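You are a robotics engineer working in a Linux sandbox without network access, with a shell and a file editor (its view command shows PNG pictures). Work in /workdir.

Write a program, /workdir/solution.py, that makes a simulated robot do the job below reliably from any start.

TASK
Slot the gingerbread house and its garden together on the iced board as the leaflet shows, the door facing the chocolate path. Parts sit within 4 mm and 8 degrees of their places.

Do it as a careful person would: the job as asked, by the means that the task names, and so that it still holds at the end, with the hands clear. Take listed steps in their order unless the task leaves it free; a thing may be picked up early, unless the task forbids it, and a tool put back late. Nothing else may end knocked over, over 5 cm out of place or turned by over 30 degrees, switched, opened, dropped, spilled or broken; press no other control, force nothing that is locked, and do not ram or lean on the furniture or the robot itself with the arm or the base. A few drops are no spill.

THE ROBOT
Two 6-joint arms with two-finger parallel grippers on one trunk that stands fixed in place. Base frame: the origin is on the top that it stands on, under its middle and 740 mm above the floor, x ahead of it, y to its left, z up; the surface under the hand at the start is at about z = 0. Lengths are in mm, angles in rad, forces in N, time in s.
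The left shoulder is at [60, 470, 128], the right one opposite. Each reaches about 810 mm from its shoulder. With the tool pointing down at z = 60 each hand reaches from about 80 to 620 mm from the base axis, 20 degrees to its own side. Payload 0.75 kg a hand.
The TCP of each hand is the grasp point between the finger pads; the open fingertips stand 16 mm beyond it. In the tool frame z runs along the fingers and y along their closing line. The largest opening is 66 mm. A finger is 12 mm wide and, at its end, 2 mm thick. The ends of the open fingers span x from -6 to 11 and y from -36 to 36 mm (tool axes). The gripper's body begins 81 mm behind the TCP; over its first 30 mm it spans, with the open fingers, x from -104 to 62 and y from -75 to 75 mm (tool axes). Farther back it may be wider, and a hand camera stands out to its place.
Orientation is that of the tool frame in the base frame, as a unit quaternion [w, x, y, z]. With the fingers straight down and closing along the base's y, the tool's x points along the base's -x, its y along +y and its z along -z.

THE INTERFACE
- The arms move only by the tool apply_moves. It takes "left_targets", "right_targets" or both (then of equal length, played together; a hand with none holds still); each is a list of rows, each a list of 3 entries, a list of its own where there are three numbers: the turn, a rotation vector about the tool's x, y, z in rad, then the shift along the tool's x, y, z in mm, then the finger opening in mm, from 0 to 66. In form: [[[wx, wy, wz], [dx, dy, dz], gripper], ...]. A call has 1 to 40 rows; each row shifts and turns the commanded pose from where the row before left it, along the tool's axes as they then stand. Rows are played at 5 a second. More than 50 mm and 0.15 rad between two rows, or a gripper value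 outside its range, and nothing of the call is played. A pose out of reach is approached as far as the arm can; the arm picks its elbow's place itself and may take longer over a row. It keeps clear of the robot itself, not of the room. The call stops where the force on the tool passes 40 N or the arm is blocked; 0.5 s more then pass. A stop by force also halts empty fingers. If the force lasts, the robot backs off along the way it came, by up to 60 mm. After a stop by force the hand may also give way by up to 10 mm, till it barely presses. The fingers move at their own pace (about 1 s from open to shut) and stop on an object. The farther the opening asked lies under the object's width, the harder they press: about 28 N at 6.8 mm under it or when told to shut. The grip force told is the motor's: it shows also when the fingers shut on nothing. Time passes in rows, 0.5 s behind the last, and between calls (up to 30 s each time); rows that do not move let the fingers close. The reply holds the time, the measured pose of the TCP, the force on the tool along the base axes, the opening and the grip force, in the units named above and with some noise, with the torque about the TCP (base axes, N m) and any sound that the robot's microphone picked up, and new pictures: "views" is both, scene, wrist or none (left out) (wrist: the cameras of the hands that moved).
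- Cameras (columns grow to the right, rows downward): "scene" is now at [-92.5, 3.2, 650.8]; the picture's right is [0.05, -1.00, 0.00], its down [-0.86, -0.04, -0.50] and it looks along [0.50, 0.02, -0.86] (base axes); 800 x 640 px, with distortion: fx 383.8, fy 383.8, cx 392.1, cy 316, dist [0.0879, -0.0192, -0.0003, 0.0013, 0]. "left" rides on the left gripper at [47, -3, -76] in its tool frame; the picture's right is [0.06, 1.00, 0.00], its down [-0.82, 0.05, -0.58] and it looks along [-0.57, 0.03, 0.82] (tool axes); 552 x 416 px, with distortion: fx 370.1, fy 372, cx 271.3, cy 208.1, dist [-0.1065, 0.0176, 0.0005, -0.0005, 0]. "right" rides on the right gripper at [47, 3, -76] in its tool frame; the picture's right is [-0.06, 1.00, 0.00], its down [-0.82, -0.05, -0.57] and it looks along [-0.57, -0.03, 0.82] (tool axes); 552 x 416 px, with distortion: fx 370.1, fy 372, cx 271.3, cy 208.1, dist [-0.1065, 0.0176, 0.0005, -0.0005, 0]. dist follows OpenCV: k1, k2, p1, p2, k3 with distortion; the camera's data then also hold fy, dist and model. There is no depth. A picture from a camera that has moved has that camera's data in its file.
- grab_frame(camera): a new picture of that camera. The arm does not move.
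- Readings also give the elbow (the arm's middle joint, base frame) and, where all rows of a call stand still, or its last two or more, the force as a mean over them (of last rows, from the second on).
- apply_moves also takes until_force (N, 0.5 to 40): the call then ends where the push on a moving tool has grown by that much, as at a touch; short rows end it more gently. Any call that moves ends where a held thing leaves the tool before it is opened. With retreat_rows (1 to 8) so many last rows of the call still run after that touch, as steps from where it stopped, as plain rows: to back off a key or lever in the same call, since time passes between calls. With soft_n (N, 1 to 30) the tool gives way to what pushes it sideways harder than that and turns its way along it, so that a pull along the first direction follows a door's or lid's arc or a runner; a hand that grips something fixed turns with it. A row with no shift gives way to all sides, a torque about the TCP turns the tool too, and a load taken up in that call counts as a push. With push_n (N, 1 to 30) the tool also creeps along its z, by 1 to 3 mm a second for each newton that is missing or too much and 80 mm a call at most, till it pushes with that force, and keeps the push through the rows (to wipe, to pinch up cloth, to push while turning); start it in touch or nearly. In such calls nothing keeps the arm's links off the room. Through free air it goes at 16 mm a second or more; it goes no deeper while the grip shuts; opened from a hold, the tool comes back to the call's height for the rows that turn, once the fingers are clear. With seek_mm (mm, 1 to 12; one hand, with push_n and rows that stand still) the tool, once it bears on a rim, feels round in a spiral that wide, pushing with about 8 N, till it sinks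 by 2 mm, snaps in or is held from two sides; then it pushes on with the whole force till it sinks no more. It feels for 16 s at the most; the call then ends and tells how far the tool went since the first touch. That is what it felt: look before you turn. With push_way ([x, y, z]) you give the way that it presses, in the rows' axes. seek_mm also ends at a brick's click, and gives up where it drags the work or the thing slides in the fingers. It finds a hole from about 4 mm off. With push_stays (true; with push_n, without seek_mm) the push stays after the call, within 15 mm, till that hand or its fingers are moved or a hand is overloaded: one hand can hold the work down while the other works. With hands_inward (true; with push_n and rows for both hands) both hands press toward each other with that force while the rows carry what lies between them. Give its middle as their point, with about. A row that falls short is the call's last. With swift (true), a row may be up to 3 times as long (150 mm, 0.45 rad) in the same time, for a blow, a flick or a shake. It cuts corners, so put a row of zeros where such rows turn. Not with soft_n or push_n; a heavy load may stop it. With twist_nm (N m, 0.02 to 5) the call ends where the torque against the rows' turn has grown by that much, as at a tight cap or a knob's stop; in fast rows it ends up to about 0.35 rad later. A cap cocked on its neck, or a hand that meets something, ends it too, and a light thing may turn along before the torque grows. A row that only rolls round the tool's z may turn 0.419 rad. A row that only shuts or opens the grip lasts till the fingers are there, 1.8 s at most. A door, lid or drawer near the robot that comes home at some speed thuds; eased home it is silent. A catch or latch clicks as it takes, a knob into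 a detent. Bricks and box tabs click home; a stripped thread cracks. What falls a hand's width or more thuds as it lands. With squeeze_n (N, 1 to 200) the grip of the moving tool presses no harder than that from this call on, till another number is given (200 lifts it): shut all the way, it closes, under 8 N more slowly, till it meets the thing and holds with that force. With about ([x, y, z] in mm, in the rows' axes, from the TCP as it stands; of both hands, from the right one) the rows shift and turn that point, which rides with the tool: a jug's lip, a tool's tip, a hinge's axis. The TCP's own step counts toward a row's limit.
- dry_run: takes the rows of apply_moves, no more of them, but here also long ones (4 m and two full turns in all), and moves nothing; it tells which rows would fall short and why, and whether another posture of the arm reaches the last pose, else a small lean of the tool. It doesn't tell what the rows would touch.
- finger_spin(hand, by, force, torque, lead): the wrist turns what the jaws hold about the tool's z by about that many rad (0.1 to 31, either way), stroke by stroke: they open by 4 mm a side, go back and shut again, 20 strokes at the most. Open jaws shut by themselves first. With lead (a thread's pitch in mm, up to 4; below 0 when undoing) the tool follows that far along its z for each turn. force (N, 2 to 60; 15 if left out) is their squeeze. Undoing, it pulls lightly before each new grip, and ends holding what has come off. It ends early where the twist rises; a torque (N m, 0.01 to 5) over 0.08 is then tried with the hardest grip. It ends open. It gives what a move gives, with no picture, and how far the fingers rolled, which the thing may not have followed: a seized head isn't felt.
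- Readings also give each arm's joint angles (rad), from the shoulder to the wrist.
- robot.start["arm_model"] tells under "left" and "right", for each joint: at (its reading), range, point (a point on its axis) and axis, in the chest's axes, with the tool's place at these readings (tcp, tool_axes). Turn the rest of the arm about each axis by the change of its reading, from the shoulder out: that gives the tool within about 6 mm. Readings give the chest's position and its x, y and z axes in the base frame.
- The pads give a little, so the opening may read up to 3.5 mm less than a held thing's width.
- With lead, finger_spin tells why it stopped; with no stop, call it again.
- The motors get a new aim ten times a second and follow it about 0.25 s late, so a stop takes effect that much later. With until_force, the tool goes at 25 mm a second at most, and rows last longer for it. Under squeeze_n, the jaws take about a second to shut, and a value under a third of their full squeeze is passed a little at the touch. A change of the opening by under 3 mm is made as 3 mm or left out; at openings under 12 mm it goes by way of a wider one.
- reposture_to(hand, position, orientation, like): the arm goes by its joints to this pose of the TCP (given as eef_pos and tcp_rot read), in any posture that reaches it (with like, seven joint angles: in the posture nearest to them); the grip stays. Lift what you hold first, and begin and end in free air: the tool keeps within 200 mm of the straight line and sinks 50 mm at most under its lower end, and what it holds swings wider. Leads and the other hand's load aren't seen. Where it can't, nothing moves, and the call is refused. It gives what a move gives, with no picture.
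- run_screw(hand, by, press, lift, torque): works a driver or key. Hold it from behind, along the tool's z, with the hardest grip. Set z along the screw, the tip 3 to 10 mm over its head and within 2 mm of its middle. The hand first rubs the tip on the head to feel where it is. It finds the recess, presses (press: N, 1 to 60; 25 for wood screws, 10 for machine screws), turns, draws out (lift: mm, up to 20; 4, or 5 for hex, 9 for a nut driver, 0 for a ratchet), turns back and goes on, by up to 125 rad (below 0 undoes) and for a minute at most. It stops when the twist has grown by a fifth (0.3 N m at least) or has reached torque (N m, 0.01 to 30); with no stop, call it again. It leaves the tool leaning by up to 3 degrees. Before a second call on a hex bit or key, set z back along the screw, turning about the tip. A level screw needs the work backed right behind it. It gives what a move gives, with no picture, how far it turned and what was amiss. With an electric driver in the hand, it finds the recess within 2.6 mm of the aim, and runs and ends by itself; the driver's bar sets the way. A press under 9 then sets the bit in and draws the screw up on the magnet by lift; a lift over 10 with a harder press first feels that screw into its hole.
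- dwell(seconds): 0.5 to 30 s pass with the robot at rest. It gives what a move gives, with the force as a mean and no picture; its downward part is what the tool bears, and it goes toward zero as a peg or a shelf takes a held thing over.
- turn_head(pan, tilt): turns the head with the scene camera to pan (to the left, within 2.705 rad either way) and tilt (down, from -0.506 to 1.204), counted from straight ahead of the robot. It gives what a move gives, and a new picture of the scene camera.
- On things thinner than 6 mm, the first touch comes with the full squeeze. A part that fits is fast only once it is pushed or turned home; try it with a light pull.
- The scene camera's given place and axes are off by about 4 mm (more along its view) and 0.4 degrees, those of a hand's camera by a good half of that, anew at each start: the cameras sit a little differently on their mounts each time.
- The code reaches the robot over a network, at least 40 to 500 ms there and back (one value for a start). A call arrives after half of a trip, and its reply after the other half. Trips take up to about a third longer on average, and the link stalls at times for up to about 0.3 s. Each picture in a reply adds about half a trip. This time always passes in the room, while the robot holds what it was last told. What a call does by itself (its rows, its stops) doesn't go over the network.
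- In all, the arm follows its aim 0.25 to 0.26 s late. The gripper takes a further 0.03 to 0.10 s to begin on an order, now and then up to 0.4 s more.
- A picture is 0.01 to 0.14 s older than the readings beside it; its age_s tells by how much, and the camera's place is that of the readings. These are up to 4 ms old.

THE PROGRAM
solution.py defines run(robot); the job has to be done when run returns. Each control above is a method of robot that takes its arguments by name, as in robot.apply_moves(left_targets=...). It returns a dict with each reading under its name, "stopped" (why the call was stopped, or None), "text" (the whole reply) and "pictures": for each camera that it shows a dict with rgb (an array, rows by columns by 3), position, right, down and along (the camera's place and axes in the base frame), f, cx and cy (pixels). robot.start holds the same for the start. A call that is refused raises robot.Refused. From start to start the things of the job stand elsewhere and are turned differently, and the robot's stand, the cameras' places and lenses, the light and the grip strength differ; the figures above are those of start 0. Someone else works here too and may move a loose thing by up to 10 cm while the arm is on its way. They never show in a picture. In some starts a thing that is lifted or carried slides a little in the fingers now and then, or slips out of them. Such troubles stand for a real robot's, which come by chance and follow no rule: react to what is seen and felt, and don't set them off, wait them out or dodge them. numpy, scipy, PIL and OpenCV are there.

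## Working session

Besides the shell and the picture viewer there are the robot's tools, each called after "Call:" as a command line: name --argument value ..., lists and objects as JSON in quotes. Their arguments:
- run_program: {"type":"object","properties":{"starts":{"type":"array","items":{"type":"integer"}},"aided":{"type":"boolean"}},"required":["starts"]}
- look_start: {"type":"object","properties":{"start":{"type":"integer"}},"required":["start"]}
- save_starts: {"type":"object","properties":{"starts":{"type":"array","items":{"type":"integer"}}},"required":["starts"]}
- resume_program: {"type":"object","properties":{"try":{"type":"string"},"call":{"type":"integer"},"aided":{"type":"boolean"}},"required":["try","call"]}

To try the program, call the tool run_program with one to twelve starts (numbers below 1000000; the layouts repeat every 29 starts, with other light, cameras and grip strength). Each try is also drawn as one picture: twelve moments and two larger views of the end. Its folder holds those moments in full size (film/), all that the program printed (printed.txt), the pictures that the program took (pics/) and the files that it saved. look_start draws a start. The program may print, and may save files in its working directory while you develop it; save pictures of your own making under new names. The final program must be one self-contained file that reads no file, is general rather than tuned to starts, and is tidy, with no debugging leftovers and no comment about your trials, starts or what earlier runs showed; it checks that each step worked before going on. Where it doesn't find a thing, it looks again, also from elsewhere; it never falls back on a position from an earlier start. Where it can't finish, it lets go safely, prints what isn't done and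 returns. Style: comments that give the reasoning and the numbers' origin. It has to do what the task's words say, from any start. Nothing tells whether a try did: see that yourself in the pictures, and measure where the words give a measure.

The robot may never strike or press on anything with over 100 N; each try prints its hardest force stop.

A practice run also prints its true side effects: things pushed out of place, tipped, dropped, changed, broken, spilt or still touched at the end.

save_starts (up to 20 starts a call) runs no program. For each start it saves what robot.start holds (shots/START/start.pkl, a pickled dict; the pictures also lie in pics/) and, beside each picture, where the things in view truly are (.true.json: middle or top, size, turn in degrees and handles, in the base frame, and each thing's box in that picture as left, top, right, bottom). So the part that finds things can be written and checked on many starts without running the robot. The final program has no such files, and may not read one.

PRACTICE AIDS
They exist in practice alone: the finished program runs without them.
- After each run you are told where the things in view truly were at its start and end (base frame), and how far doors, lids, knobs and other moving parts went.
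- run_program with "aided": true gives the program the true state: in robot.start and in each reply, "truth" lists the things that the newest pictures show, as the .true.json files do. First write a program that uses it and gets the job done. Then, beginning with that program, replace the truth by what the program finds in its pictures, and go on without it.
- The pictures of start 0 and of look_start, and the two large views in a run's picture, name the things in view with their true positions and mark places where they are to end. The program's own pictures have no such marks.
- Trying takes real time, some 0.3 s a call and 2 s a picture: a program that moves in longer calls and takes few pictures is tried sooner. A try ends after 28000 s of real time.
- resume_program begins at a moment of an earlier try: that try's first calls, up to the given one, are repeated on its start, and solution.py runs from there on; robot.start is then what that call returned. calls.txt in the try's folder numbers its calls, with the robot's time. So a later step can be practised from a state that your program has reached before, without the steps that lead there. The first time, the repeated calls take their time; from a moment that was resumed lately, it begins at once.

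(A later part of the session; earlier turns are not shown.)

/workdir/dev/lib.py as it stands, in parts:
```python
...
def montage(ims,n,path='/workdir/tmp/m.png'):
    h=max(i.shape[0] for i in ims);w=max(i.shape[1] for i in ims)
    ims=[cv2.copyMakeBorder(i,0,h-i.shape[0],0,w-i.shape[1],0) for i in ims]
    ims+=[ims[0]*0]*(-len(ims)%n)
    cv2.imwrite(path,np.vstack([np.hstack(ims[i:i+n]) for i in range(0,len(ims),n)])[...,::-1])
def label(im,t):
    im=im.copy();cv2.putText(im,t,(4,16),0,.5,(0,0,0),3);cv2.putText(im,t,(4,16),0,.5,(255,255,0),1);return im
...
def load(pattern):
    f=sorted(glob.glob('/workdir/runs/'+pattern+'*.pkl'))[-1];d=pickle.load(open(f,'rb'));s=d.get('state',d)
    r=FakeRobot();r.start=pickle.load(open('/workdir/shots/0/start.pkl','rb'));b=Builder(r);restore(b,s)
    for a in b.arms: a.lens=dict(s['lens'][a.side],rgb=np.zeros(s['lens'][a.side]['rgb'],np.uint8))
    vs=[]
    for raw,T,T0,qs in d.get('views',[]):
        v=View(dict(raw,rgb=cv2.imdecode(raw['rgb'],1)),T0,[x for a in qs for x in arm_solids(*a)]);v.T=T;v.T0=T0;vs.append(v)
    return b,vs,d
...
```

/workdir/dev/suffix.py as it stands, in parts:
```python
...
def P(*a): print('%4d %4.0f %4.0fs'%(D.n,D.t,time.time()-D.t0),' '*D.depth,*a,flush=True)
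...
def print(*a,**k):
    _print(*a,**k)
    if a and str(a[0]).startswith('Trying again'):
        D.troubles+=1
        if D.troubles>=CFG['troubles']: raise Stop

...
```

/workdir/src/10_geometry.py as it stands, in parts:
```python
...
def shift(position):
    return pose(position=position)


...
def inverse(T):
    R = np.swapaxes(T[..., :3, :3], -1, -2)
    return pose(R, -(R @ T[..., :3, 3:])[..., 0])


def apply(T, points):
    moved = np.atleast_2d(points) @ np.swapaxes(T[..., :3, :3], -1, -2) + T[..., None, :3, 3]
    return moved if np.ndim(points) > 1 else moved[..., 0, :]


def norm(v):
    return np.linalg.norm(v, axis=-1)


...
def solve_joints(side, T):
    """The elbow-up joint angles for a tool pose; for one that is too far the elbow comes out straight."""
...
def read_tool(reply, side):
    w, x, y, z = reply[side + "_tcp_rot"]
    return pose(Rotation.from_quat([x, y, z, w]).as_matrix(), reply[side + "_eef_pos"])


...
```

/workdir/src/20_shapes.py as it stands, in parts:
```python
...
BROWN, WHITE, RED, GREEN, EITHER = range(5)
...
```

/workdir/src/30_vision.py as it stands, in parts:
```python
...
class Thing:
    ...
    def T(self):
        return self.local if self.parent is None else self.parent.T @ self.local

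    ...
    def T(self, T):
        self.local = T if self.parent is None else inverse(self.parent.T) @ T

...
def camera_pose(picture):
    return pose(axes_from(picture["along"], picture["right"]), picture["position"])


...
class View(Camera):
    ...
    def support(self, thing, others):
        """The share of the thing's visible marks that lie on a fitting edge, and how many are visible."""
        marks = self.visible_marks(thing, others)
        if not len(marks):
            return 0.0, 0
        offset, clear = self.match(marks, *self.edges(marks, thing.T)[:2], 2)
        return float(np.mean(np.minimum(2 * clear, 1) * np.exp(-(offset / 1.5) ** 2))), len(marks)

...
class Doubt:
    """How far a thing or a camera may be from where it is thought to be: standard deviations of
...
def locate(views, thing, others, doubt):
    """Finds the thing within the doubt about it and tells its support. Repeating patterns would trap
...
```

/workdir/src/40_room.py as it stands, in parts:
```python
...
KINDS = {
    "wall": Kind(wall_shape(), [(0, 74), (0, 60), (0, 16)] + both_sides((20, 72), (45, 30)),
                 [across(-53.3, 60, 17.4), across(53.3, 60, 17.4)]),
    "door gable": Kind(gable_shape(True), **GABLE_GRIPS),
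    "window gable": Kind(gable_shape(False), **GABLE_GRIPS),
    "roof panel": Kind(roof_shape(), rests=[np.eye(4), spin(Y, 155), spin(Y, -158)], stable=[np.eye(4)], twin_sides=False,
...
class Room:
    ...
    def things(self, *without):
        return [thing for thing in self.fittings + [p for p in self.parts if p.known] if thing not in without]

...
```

View /workdir/tmp/m.png

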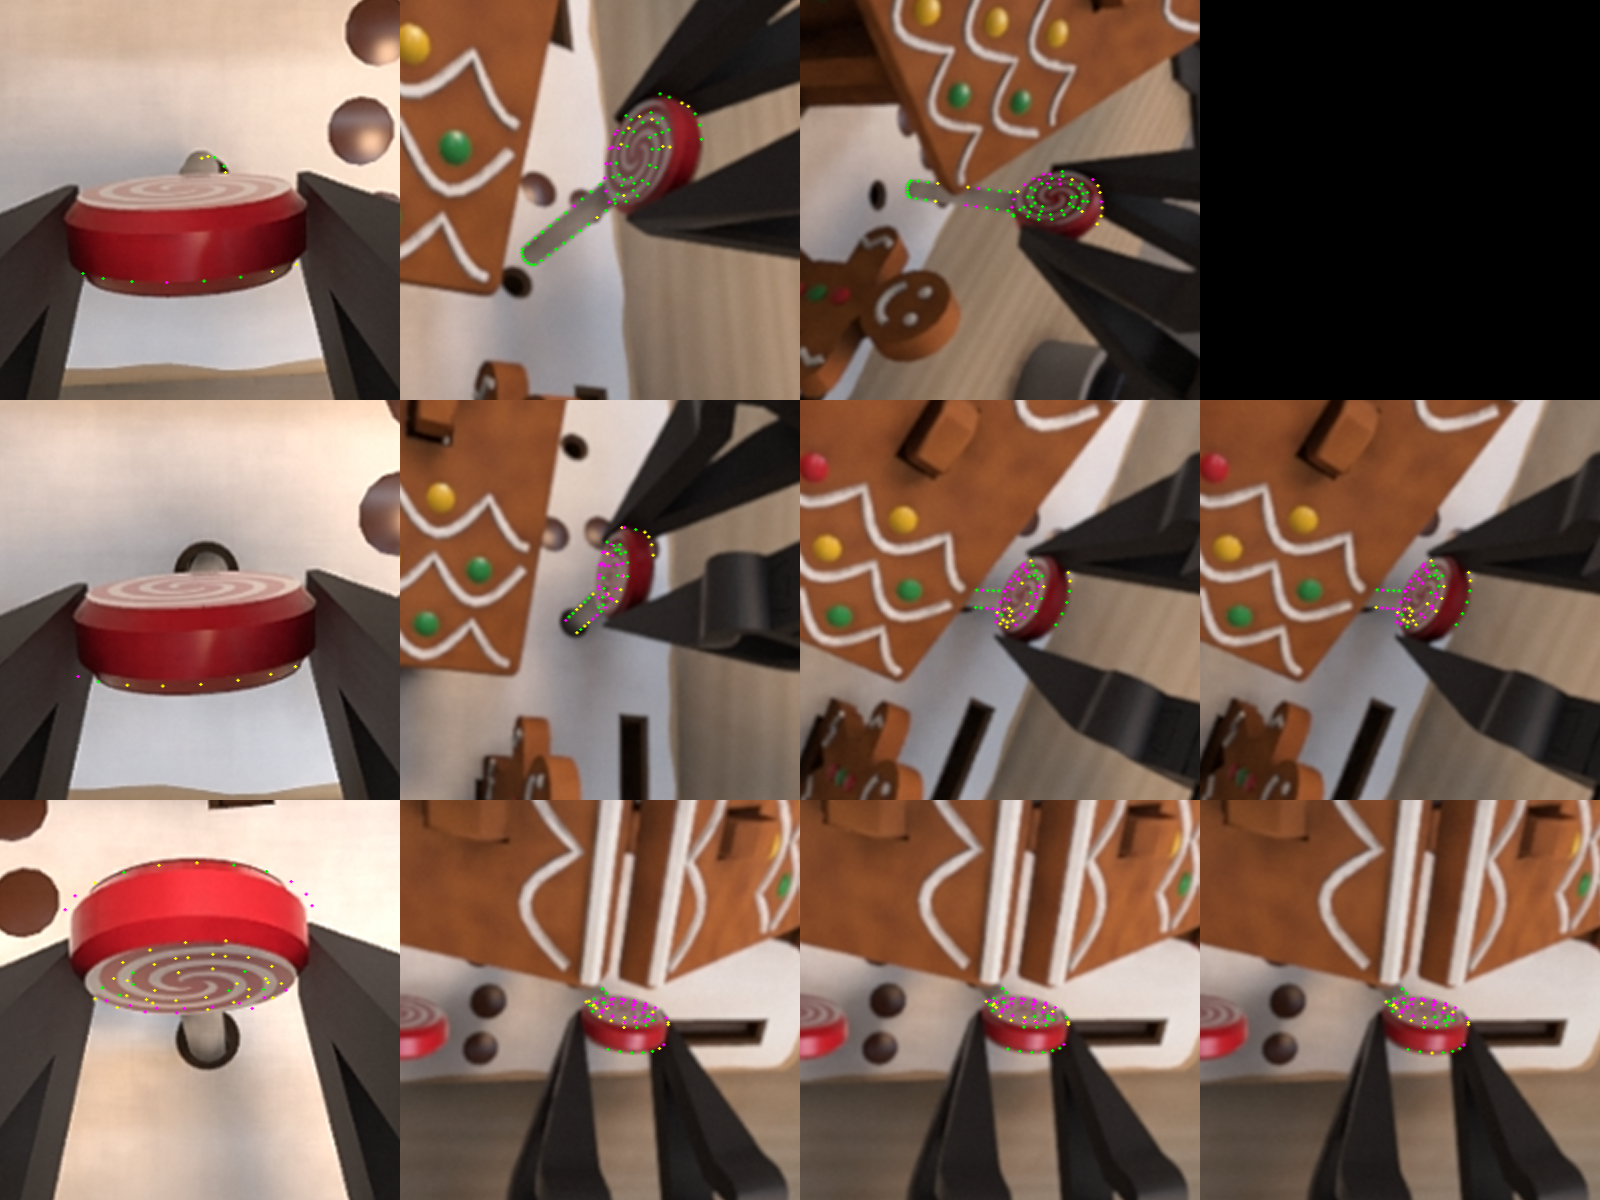

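```bash
cd /workdir; cat > tmp/a.py <<'EOF'
from lib import *
fs=sorted(glob.glob('runs/094_start200/pics/*.png'),key=lambda f:int(f.split('/')[-1].split('_')[0]))
print([f.split('/')[-1][:-4] for f in fs if 'scene' in f])
sel=[f for f in fs if int(f.split('/')[-1].split('_')[0])>=1800]
print([f.split('/')[-1][:-4] for f in sel])
EOF
./py tmp/a.py; sed -n '1831,2135p' runs/094_start200/calls.txt | awk '{printf "%s%s ", substr($4,1,1), ($4=="turn_head"||$4=="reposture_to")?$1"@"$2:""}'; grep -v '^$' runs/095_start200/printed.txt | grep -E 'fence' | grep -E 'route|TAKE|INSERT' | cut -c1-170
```

```text
['000_scene', '006_scene', '050_scene', '051_scene', '095_scene', '174_scene', '248_scene', '324_scene', '433_scene', '504_scene', '575_scene', '578_scene', '579_scene', '649_scene', '715_scene', '845_scene', '913_scene', '1005_scene', '1082_scene', '1177_scene', '1241_scene', '1248_scene', '1283_scene', '1290_scene', '1331_scene', '1338_scene', '1372_scene', '1379_scene', '1403_scene', '1517_scene', '1540_scene', '1541_scene', '1613_scene', '1677_scene', '1749_scene', '1833_scene', '1887_scene', '1888_scene', '2012_scene', '2013_scene', '2057_scene', '2058_scene', '2192_scene', '2300_scene', '2301_scene']
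['1816_right', '1818_left', '1831_right', '1832_left', '1833_scene', '1839_left', '1887_scene', '1888_scene', '1890_left', '2012_scene', '2013_scene', '2018_left', '2057_scene', '2058_scene', '2063_left', '2065_left', '2067_left', '2069_left', '2071_left', '2073_left', '2079_right', '2081_right', '2083_right', '2089_left', '2149_left', '2152_right', '2154_right', '2175_left', '2177_right', '2190_left', '2191_right', '2192_scene', '2198_right', '2251_right', '2257_left', '2259_left', '2281_right', '2283_left', '2295_right', '2296_left', '2300_scene', '2301_scene', '2303_left', '2305_left', '2311_right', '2313_right', '2316_left', '2318_left', '2320_left', '2323_right', '2326_left', '2328_left']
t1831@2896.5 t1832@2898.4 a a a r1836@2914.6 a a a a a a a a a a a a a d a d a d a d a d a d a d a d a d a d a d a d a d a d a d a d a d a d a d a d a d a d a d a d a d a d a d a d a d a d a d a d a d a d a d a d a d a d a d a d a d a d a d a d a d a d a d a a d a a a a a a a a a t1955@3071.4 t1956@3073.3 a a a d a r1962@3091.3 a a a a a a a a a a a d a d a d a a a a a a a a d a a a a a a a a a a a a t2000@3132.4 t2001@3134.3 a a a d a a a a a a a a a a a a a a a d a a a a a a a a d a a r2033@3227.9 a a a a a a a a a a a a a a a d a d a d a d a d a d a d a d a d a d a d a d a d a d a d a d a d a d a a a a a a a a a a a a a a r2098@3321.7 a a a a a a a a a a a a a a a a a a a a a a a d a a a a a a a a a a a t2134@3359.8 a 1478 2328 1436s  route fence right 6.2 [ 0.  0. 33.] w8 z[-0.  0. -1.] b36 ('via', False, array([237.4, -58.6,  14. ])) 2s
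1478 2328 1438s  route fence right 6.2 [ 0.  0. 33.] w8 z[-0.  0. -1.] b36 ('via', False, array([237.4, -58.6,  14. ])) 1s
1478 2328 1438s  TAKE right fence [ 0.  0. 33.] w8 z[-0.  0. -1.] b36
1518 2388 1459s  INSERT right fence [  98. -100.   14.]
1563 2449 1505s  route fence left 1.8 [ 0.  0. 33.] w8 z[ 0.1 -0.  -1. ] b36  0s
1563 2449 1511s  route fence right 8.8 [ 0.  0. 33.] w8 z[-0.1  0.  -1. ] b36 ('via', True, array([150.,   0.,   0.])) 5s
1563 2449 1511s  TAKE left fence [ 0.  0. 33.] w8 z[ 0.1 -0.  -1. ] b36
1614 2524 1536s  INSERT left fence [ -98. -100.   14.]
1665 2596 1590s  route fence right 1.5 [ 0.  0. 33.] w8 z[-0.  0. -1.] b36  0s
1665 2596 1590s  TAKE right fence [ 0.  0. 33.] w8 z[-0.  0. -1.] b36
1697 2639 1607s  INSERT right fence [  98. -100.   14.]
```

```bash
cd /workdir; cat > tmp/a.py <<'EOF'
from lib import *
ims=[label(cv2.imread('runs/094_start200/pics/%s.png'%n)[...,::-1],n) for n in '1839_left 1890_left 2018_left 2063_left 2079_right 2089_left'.split()]
montage(ims,3)
for n in '1839_left 1890_left 2018_left 2089_left'.split():
    j=json.load(open('runs/094_start200/pics/%s.json'%n));s=pickle.load(open('shots/0/start.pkl','rb'))
    m=inverse(read_tool(s,'left'))@camera_pose(s['pictures']['left']);T=camera_pose(j)@inverse(m);print(n,T[:3,3],T[:3,2],solve_joints('left',T))
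EOF
./py tmp/a.py; sed -n '1832,1890p;1956,2000p' runs/094_start200/calls.txt | awk '{printf "%s%s ", substr($4,1,1), ($4=="turn_head"||$4=="reposture_to")?$1"@"$2:""}' | cut -c1-50
```

```text
1839_left [238.67 -66.96 109.55] [-0.04 -0.01 -1.  ] [-1.23  0.88  0.58 -0.04  1.69  0.35]
1890_left [236.74 -57.72 125.62] [-0.03 -0.1  -0.99] [-1.23  0.7   0.85 -0.06  1.5   0.36]
2018_left [233.75 -49.34 125.41] [ 0.01 -0.   -1.  ] [-1.25  0.75  0.77  0.01  1.62  0.33]
2089_left [231.1  -56.57 107.07] [ 0.08 -0.11 -0.99] [-1.27  0.65  1.01  0.04  1.36  0.32]
t1832@2898.4 a a a r1836@2914.6 a a a a a a a a a 
```

View /workdir/tmp/m.png

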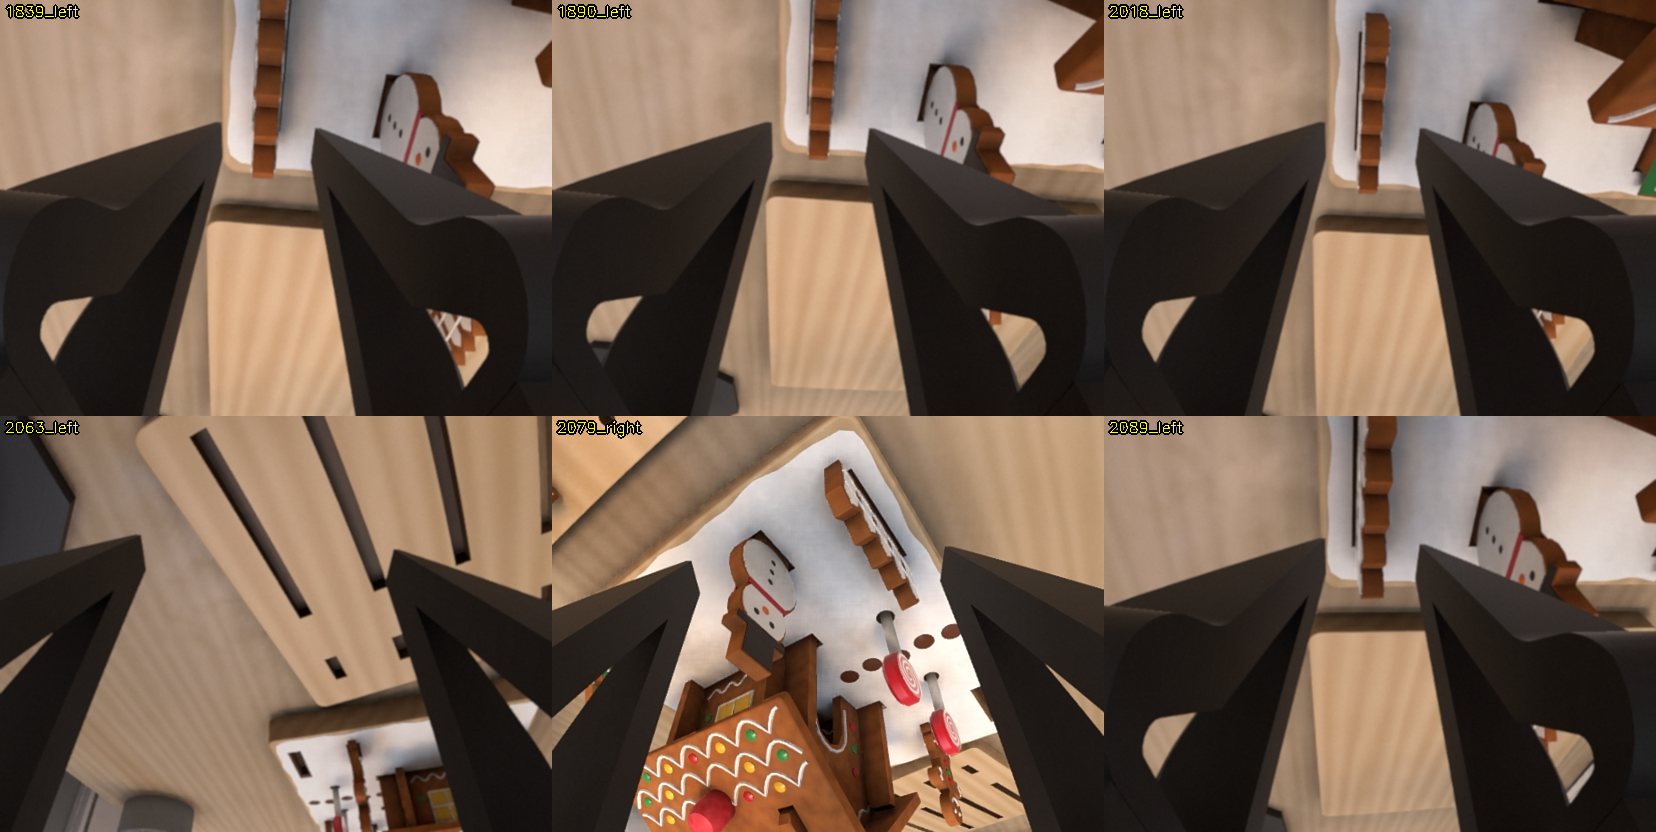

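```bash
cd /workdir; ls runs/09[125]*/dbg/*pin_lollipop.pkl | wc -l; cat > tmp/a.py <<'EOF'
from lib import *
from multiprocessing import Pool
fs=sorted(glob.glob('runs/095*/dbg/*pin_lollipop.pkl'))+sorted(glob.glob('runs/092*/dbg/*pin_lollipop.pkl'))[::3]
sh=KINDS['lollipop'].shape;M=sh.marks.copy();sw=(M['colour']==WHITE)
print(len(M),sw.sum(),(M['colour']==RED).sum())
def one(f):
    b,vs,d=load(f[5:-4]);p=b.room.parts[d['part']];out=[];Ts=[]
    for least,thin in ((.25,1),(.55,1),(.7,1),(.55,2)):
        m=M.copy();m['least'][sw]=least;keep=~sw|(np.arange(len(M))%thin==0);sh.marks=m[keep]
        p.T=d['before'];s=locate(vs,p,b.room.things(),Doubt(p,*d['args']));Ts.append(p.T);n=sum(v.support(p,b.room.things())[1] for v in vs)
        e=norm(apply(p.T,np.array([0*Z,58*Z]))-apply(Ts[0],np.array([0*Z,58*Z]))).max()
        p.T=shift([14,14,5])@d['before'];s2=locate(vs,p,b.room.things(),Doubt(p,d['args'][0],1.5,3))
        out.append((s,n,e,s2))
    return f,np.array(out)
with Pool(2) as P: R=P.map(one,fs)
for f,o in R:
    if o[:,0].min()<.55 or o[:,2].max()>2: print(f[9:-21],' | '.join('%.2f/%d e%.1f f%.2f'%tuple(x) for x in o))
A=np.array([o for f,o in R]);print(len(A));print(np.percentile(A[...,0],[2,10,50],axis=0),np.percentile(A[...,3],[50,90,100],axis=0),np.percentile(A[...,2],[50,90,100],axis=0),sep='\n')
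EOF
time ./py tmp/a.py
```

```text
361
344 84 208
start200/dbg/1145 0.41/77 e0.0 f0.06 | 0.52/35 e0.9 f0.00 | 0.52/35 e0.9 f0.00 | 0.52/35 e0.9 f0.00
start200/dbg/1147 0.39/145 e0.0 f0.06 | 0.46/64 e1.1 f0.02 | 0.46/64 e1.1 f0.02 | 0.46/64 e1.1 f0.02
start200/dbg/1149 0.38/212 e0.0 f0.07 | 0.46/91 e1.0 f0.03 | 0.46/91 e1.0 f0.03 | 0.46/91 e1.0 f0.03
start200/dbg/1187 0.37/80 e0.0 f0.10 | 0.54/38 e0.3 f0.00 | 0.54/38 e0.3 f0.00 | 0.54/38 e0.3 f0.00
start200/dbg/1189 0.45/122 e0.0 f0.03 | 0.60/79 e0.1 f0.01 | 0.59/74 e0.1 f0.01 | 0.58/68 e0.1 f0.01
start200/dbg/1192 0.41/188 e0.0 f0.10 | 0.54/105 e0.4 f0.01 | 0.55/96 e0.2 f0.01 | 0.54/98 e0.5 f0.03
start200/dbg/1236 0.47/75 e0.0 f0.07 | 0.58/32 e1.5 f0.02 | 0.58/32 e1.5 f0.02 | 0.58/32 e1.5 f0.02
start200/dbg/1251 0.49/96 e0.0 f0.08 | 0.51/54 e1.0 f0.02 | 0.51/54 e1.0 f0.02 | 0.51/54 e1.0 f0.02
start200/dbg/1345 0.46/238 e0.0 f0.16 | 0.59/115 e1.0 f0.08 | 0.59/115 e1.0 f0.08 | 0.59/115 e1.0 f0.08
start200/dbg/1360 0.41/119 e0.0 f0.12 | 0.45/53 e1.8 f0.13 | 0.45/53 e1.8 f0.13 | 0.45/53 e1.8 f0.13
start200/dbg/1372 0.47/236 e0.0 f0.11 | 0.60/113 e1.2 f0.11 | 0.60/113 e1.2 f0.11 | 0.60/113 e1.2 f0.11
start200/dbg/1384 0.36/123 e0.0 f0.08 | 0.37/41 e1.8 f0.04 | 0.37/41 e1.8 f0.04 | 0.37/41 e1.8 f0.04
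start200/dbg/1386 0.35/184 e0.0 f0.07 | 0.44/63 e0.8 f0.06 | 0.44/63 e0.8 f0.06 | 0.44/63 e0.8 f0.06
start200/dbg/1388 0.34/247 e0.0 f0.06 | 0.45/85 e0.7 f0.04 | 0.45/85 e0.7 f0.04 | 0.45/85 e0.7 f0.04
start200/dbg/1411 0.55/234 e0.0 f0.13 | 0.64/113 e0.1 f0.16 | 0.64/113 e0.1 f0.16 | 0.64/113 e0.1 f0.16
start200/dbg/1423 0.35/122 e0.0 f0.09 | 0.40/40 e0.3 f0.07 | 0.40/40 e0.3 f0.07 | 0.40/40 e0.3 f0.08
start200/dbg/1425 0.36/186 e0.0 f0.07 | 0.44/65 e0.7 f0.05 | 0.44/65 e0.7 f0.05 | 0.44/65 e0.7 f0.05
start200/dbg/1427 0.36/257 e0.0 f0.08 | 0.47/89 e0.5 f0.03 | 0.47/89 e0.5 f0.03 | 0.47/89 e0.5 f0.03
start200/dbg/1451 0.42/187 e0.0 f0.08 | 0.51/100 e0.2 f0.08 | 0.51/100 e0.2 f0.08 | 0.51/100 e0.2 f0.08
start200/dbg/1465 0.51/38 e0.0 f0.08 | 0.44/27 e1.1 f0.06 | 0.44/27 e1.1 f0.07 | 0.44/27 e1.1 f0.07
start200/dbg/1774 0.51/139 e0.0 f0.07 | 0.51/81 e0.4 f0.10 | 0.51/81 e0.4 f0.10 | 0.51/81 e0.4 f0.10
start200/dbg/1774 0.52/191 e0.0 f0.17 | 0.51/108 e0.6 f0.08 | 0.51/108 e0.6 f0.09 | 0.51/108 e0.6 f0.09
start202/dbg/1125 0.52/179 e0.0 f0.11 | 0.66/96 e0.3 f0.11 | 0.66/96 e0.3 f0.11 | 0.66/96 e0.3 f0.11
start202/dbg/1139 0.43/75 e0.0 f0.17 | 0.52/35 e0.7 f0.19 | 0.52/35 e0.7 f0.19 | 0.52/35 e0.7 f0.19
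start202/dbg/1152 0.54/168 e0.0 f0.10 | 0.53/88 e0.8 f0.15 | 0.53/88 e0.8 f0.17 | 0.53/88 e0.8 f0.16
start202/dbg/1165 0.41/86 e0.0 f0.17 | 0.55/43 e0.2 f0.19 | 0.55/43 e0.2 f0.19 | 0.55/43 e0.2 f0.19
start202/dbg/1167 0.55/51 e0.0 f0.19 | 0.59/88 e11.7 f0.20 | 0.59/88 e11.7 f0.20 | 0.59/88 e11.7 f0.20
start202/dbg/1169 0.50/254 e0.0 f0.17 | 0.59/134 e0.2 f0.19 | 0.59/134 e0.2 f0.19 | 0.59/134 e0.2 f0.19
start202/dbg/1183 0.46/138 e0.0 f0.16 | 0.58/72 e0.3 f0.25 | 0.58/72 e0.3 f0.25 | 0.58/72 e0.3 f0.25
start202/dbg/1203 0.42/71 e0.0 f0.17 | 0.52/33 e0.5 f0.20 | 0.52/33 e0.5 f0.20 | 0.52/33 e0.5 f0.20
start202/dbg/1205 0.48/151 e0.0 f0.14 | 0.57/71 e0.3 f0.12 | 0.57/71 e0.3 f0.12 | 0.57/71 e0.3 f0.12
start202/dbg/1218 0.52/86 e0.0 f0.07 | 0.54/44 e0.9 f0.00 | 0.54/44 e0.9 f0.00 | 0.54/44 e0.9 f0.00
start202/dbg/1224 0.49/66 e0.0 f0.19 | 0.49/66 e0.0 f0.19 | 0.49/66 e0.0 f0.19 | 0.50/45 e0.9 f0.24
start202/dbg/1348 0.54/142 e0.0 f0.16 | 0.60/101 e1.3 f0.18 | 0.60/101 e1.3 f0.18 | 0.57/82 e0.1 f0.18
start202/dbg/1645 0.53/193 e0.0 f0.06 | 0.61/116 e0.8 f0.06 | 0.60/114 e0.8 f0.03 | 0.59/109 e0.8 f0.03
start202/dbg/1645 0.66/216 e0.0 f0.20 | 0.67/132 e0.3 f0.23 | 0.55/91 e0.9 f0.07 | 0.62/112 e0.2 f0.18
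start147/dbg/0265 0.65/98 e0.0 f0.26 | 0.63/56 e4.6 f0.29 | 0.63/56 e4.6 f0.29 | 0.63/56 e4.6 f0.29
start147/dbg/1545 0.00/0 e0.0 f0.00 | 0.00/0 e0.0 f0.00 | 0.00/0 e0.0 f0.00 | 0.00/0 e0.0 f0.00
start147/dbg/1979 0.45/142 e0.0 f0.24 | 0.56/75 e0.2 f0.25 | 0.56/75 e0.2 f0.25 | 0.56/75 e0.2 f0.25
start152/dbg/1203 0.45/102 e0.0 f0.07 | 0.57/60 e1.2 f0.03 | 0.57/60 e1.2 f0.03 | 0.57/60 e1.2 f0.03
start152/dbg/1252 0.58/114 e0.0 f0.16 | 0.63/96 e0.2 f0.16 | 0.43/54 e0.8 f0.14 | 0.55/75 e0.2 f0.16
start154/dbg/0164 0.57/236 e0.0 f0.17 | 0.53/152 e0.5 f0.22 | 0.53/152 e0.5 f0.21 | 0.52/134 e0.6 f0.21
start154/dbg/1309 0.54/240 e0.0 f0.16 | 0.57/161 e0.4 f0.20 | 0.57/161 e0.4 f0.20 | 0.54/136 e0.3 f0.19
start156/dbg/1325 0.48/84 e0.0 f0.04 | 0.51/46 e1.1 f0.00 | 0.51/46 e1.1 f0.00 | 0.51/46 e1.1 f0.00
start159/dbg/1583 0.54/160 e0.0 f0.12 | 0.50/78 e0.6 f0.11 | 0.50/78 e0.6 f0.11 | 0.50/78 e0.6 f0.11
start167/dbg/1271 0.54/114 e0.0 f0.07 | 0.56/72 e0.2 f0.10 | 0.56/72 e0.2 f0.10 | 0.56/72 e0.2 f0.10
start172/dbg/1144 0.50/25 e0.0 f0.00 | 0.50/25 e0.0 f0.00 | 0.50/25 e0.0 f0.00 | 0.50/25 e0.0 f0.00
start172/dbg/1217 0.47/108 e0.0 f0.00 | 0.56/70 e0.2 f0.00 | 0.56/70 e0.2 f0.00 | 0.56/70 e0.2 f0.00
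start173/dbg/0957 0.54/125 e0.0 f0.17 | 0.56/111 e0.4 f0.21 | 0.62/86 e0.3 f0.21 | 0.53/69 e1.2 f0.23
start173/dbg/0976 0.28/53 e0.0 f0.11 | 0.43/17 e1.1 f0.15 | 0.42/17 e1.1 f0.15 | 0.43/17 e1.1 f0.15
start173/dbg/1001 0.36/35 e0.0 f0.12 | 0.30/36 e2.2 f0.07 | 0.30/36 e2.2 f0.07 | 0.30/36 e2.2 f0.07
start173/dbg/1090 0.46/84 e0.0 f0.20 | 0.49/44 e0.4 f0.19 | 0.49/44 e0.4 f0.19 | 0.49/44 e0.4 f0.19
start173/dbg/1183 0.55/127 e0.0 f0.19 | 0.65/85 e0.4 f0.17 | 0.65/85 e0.4 f0.17 | 0.57/67 e0.5 f0.16
start173/dbg/1236 0.54/173 e0.0 f0.26 | 0.60/92 e1.3 f0.29 | 0.60/92 e1.3 f0.29 | 0.60/92 e1.3 f0.29
start173/dbg/1258 0.47/157 e0.0 f0.22 | 0.56/105 e1.5 f0.21 | 0.56/105 e1.5 f0.21 | 0.56/105 e1.5 f0.21
start173/dbg/1581 0.47/254 e0.0 f0.09 | 0.49/126 e0.5 f0.08 | 0.49/126 e0.5 f0.08 | 0.49/126 e0.5 f0.08
111
[[0.34 0.38 0.38 0.38]
 [0.39 0.46 0.46 0.46]
 [0.57 0.6  0.59 0.59]]
[[0.16 0.13 0.13 0.14]
 [0.26 0.26 0.25 0.26]
 [0.53 0.41 0.33 0.39]]
[[ 0.    0.35  0.46  0.39]
 [ 0.    1.2   1.2   1.18]
 [ 0.   11.66 11.66 11.66]]
real	0m43.505s
user	1m22.357s
sys	0m0.772s
```

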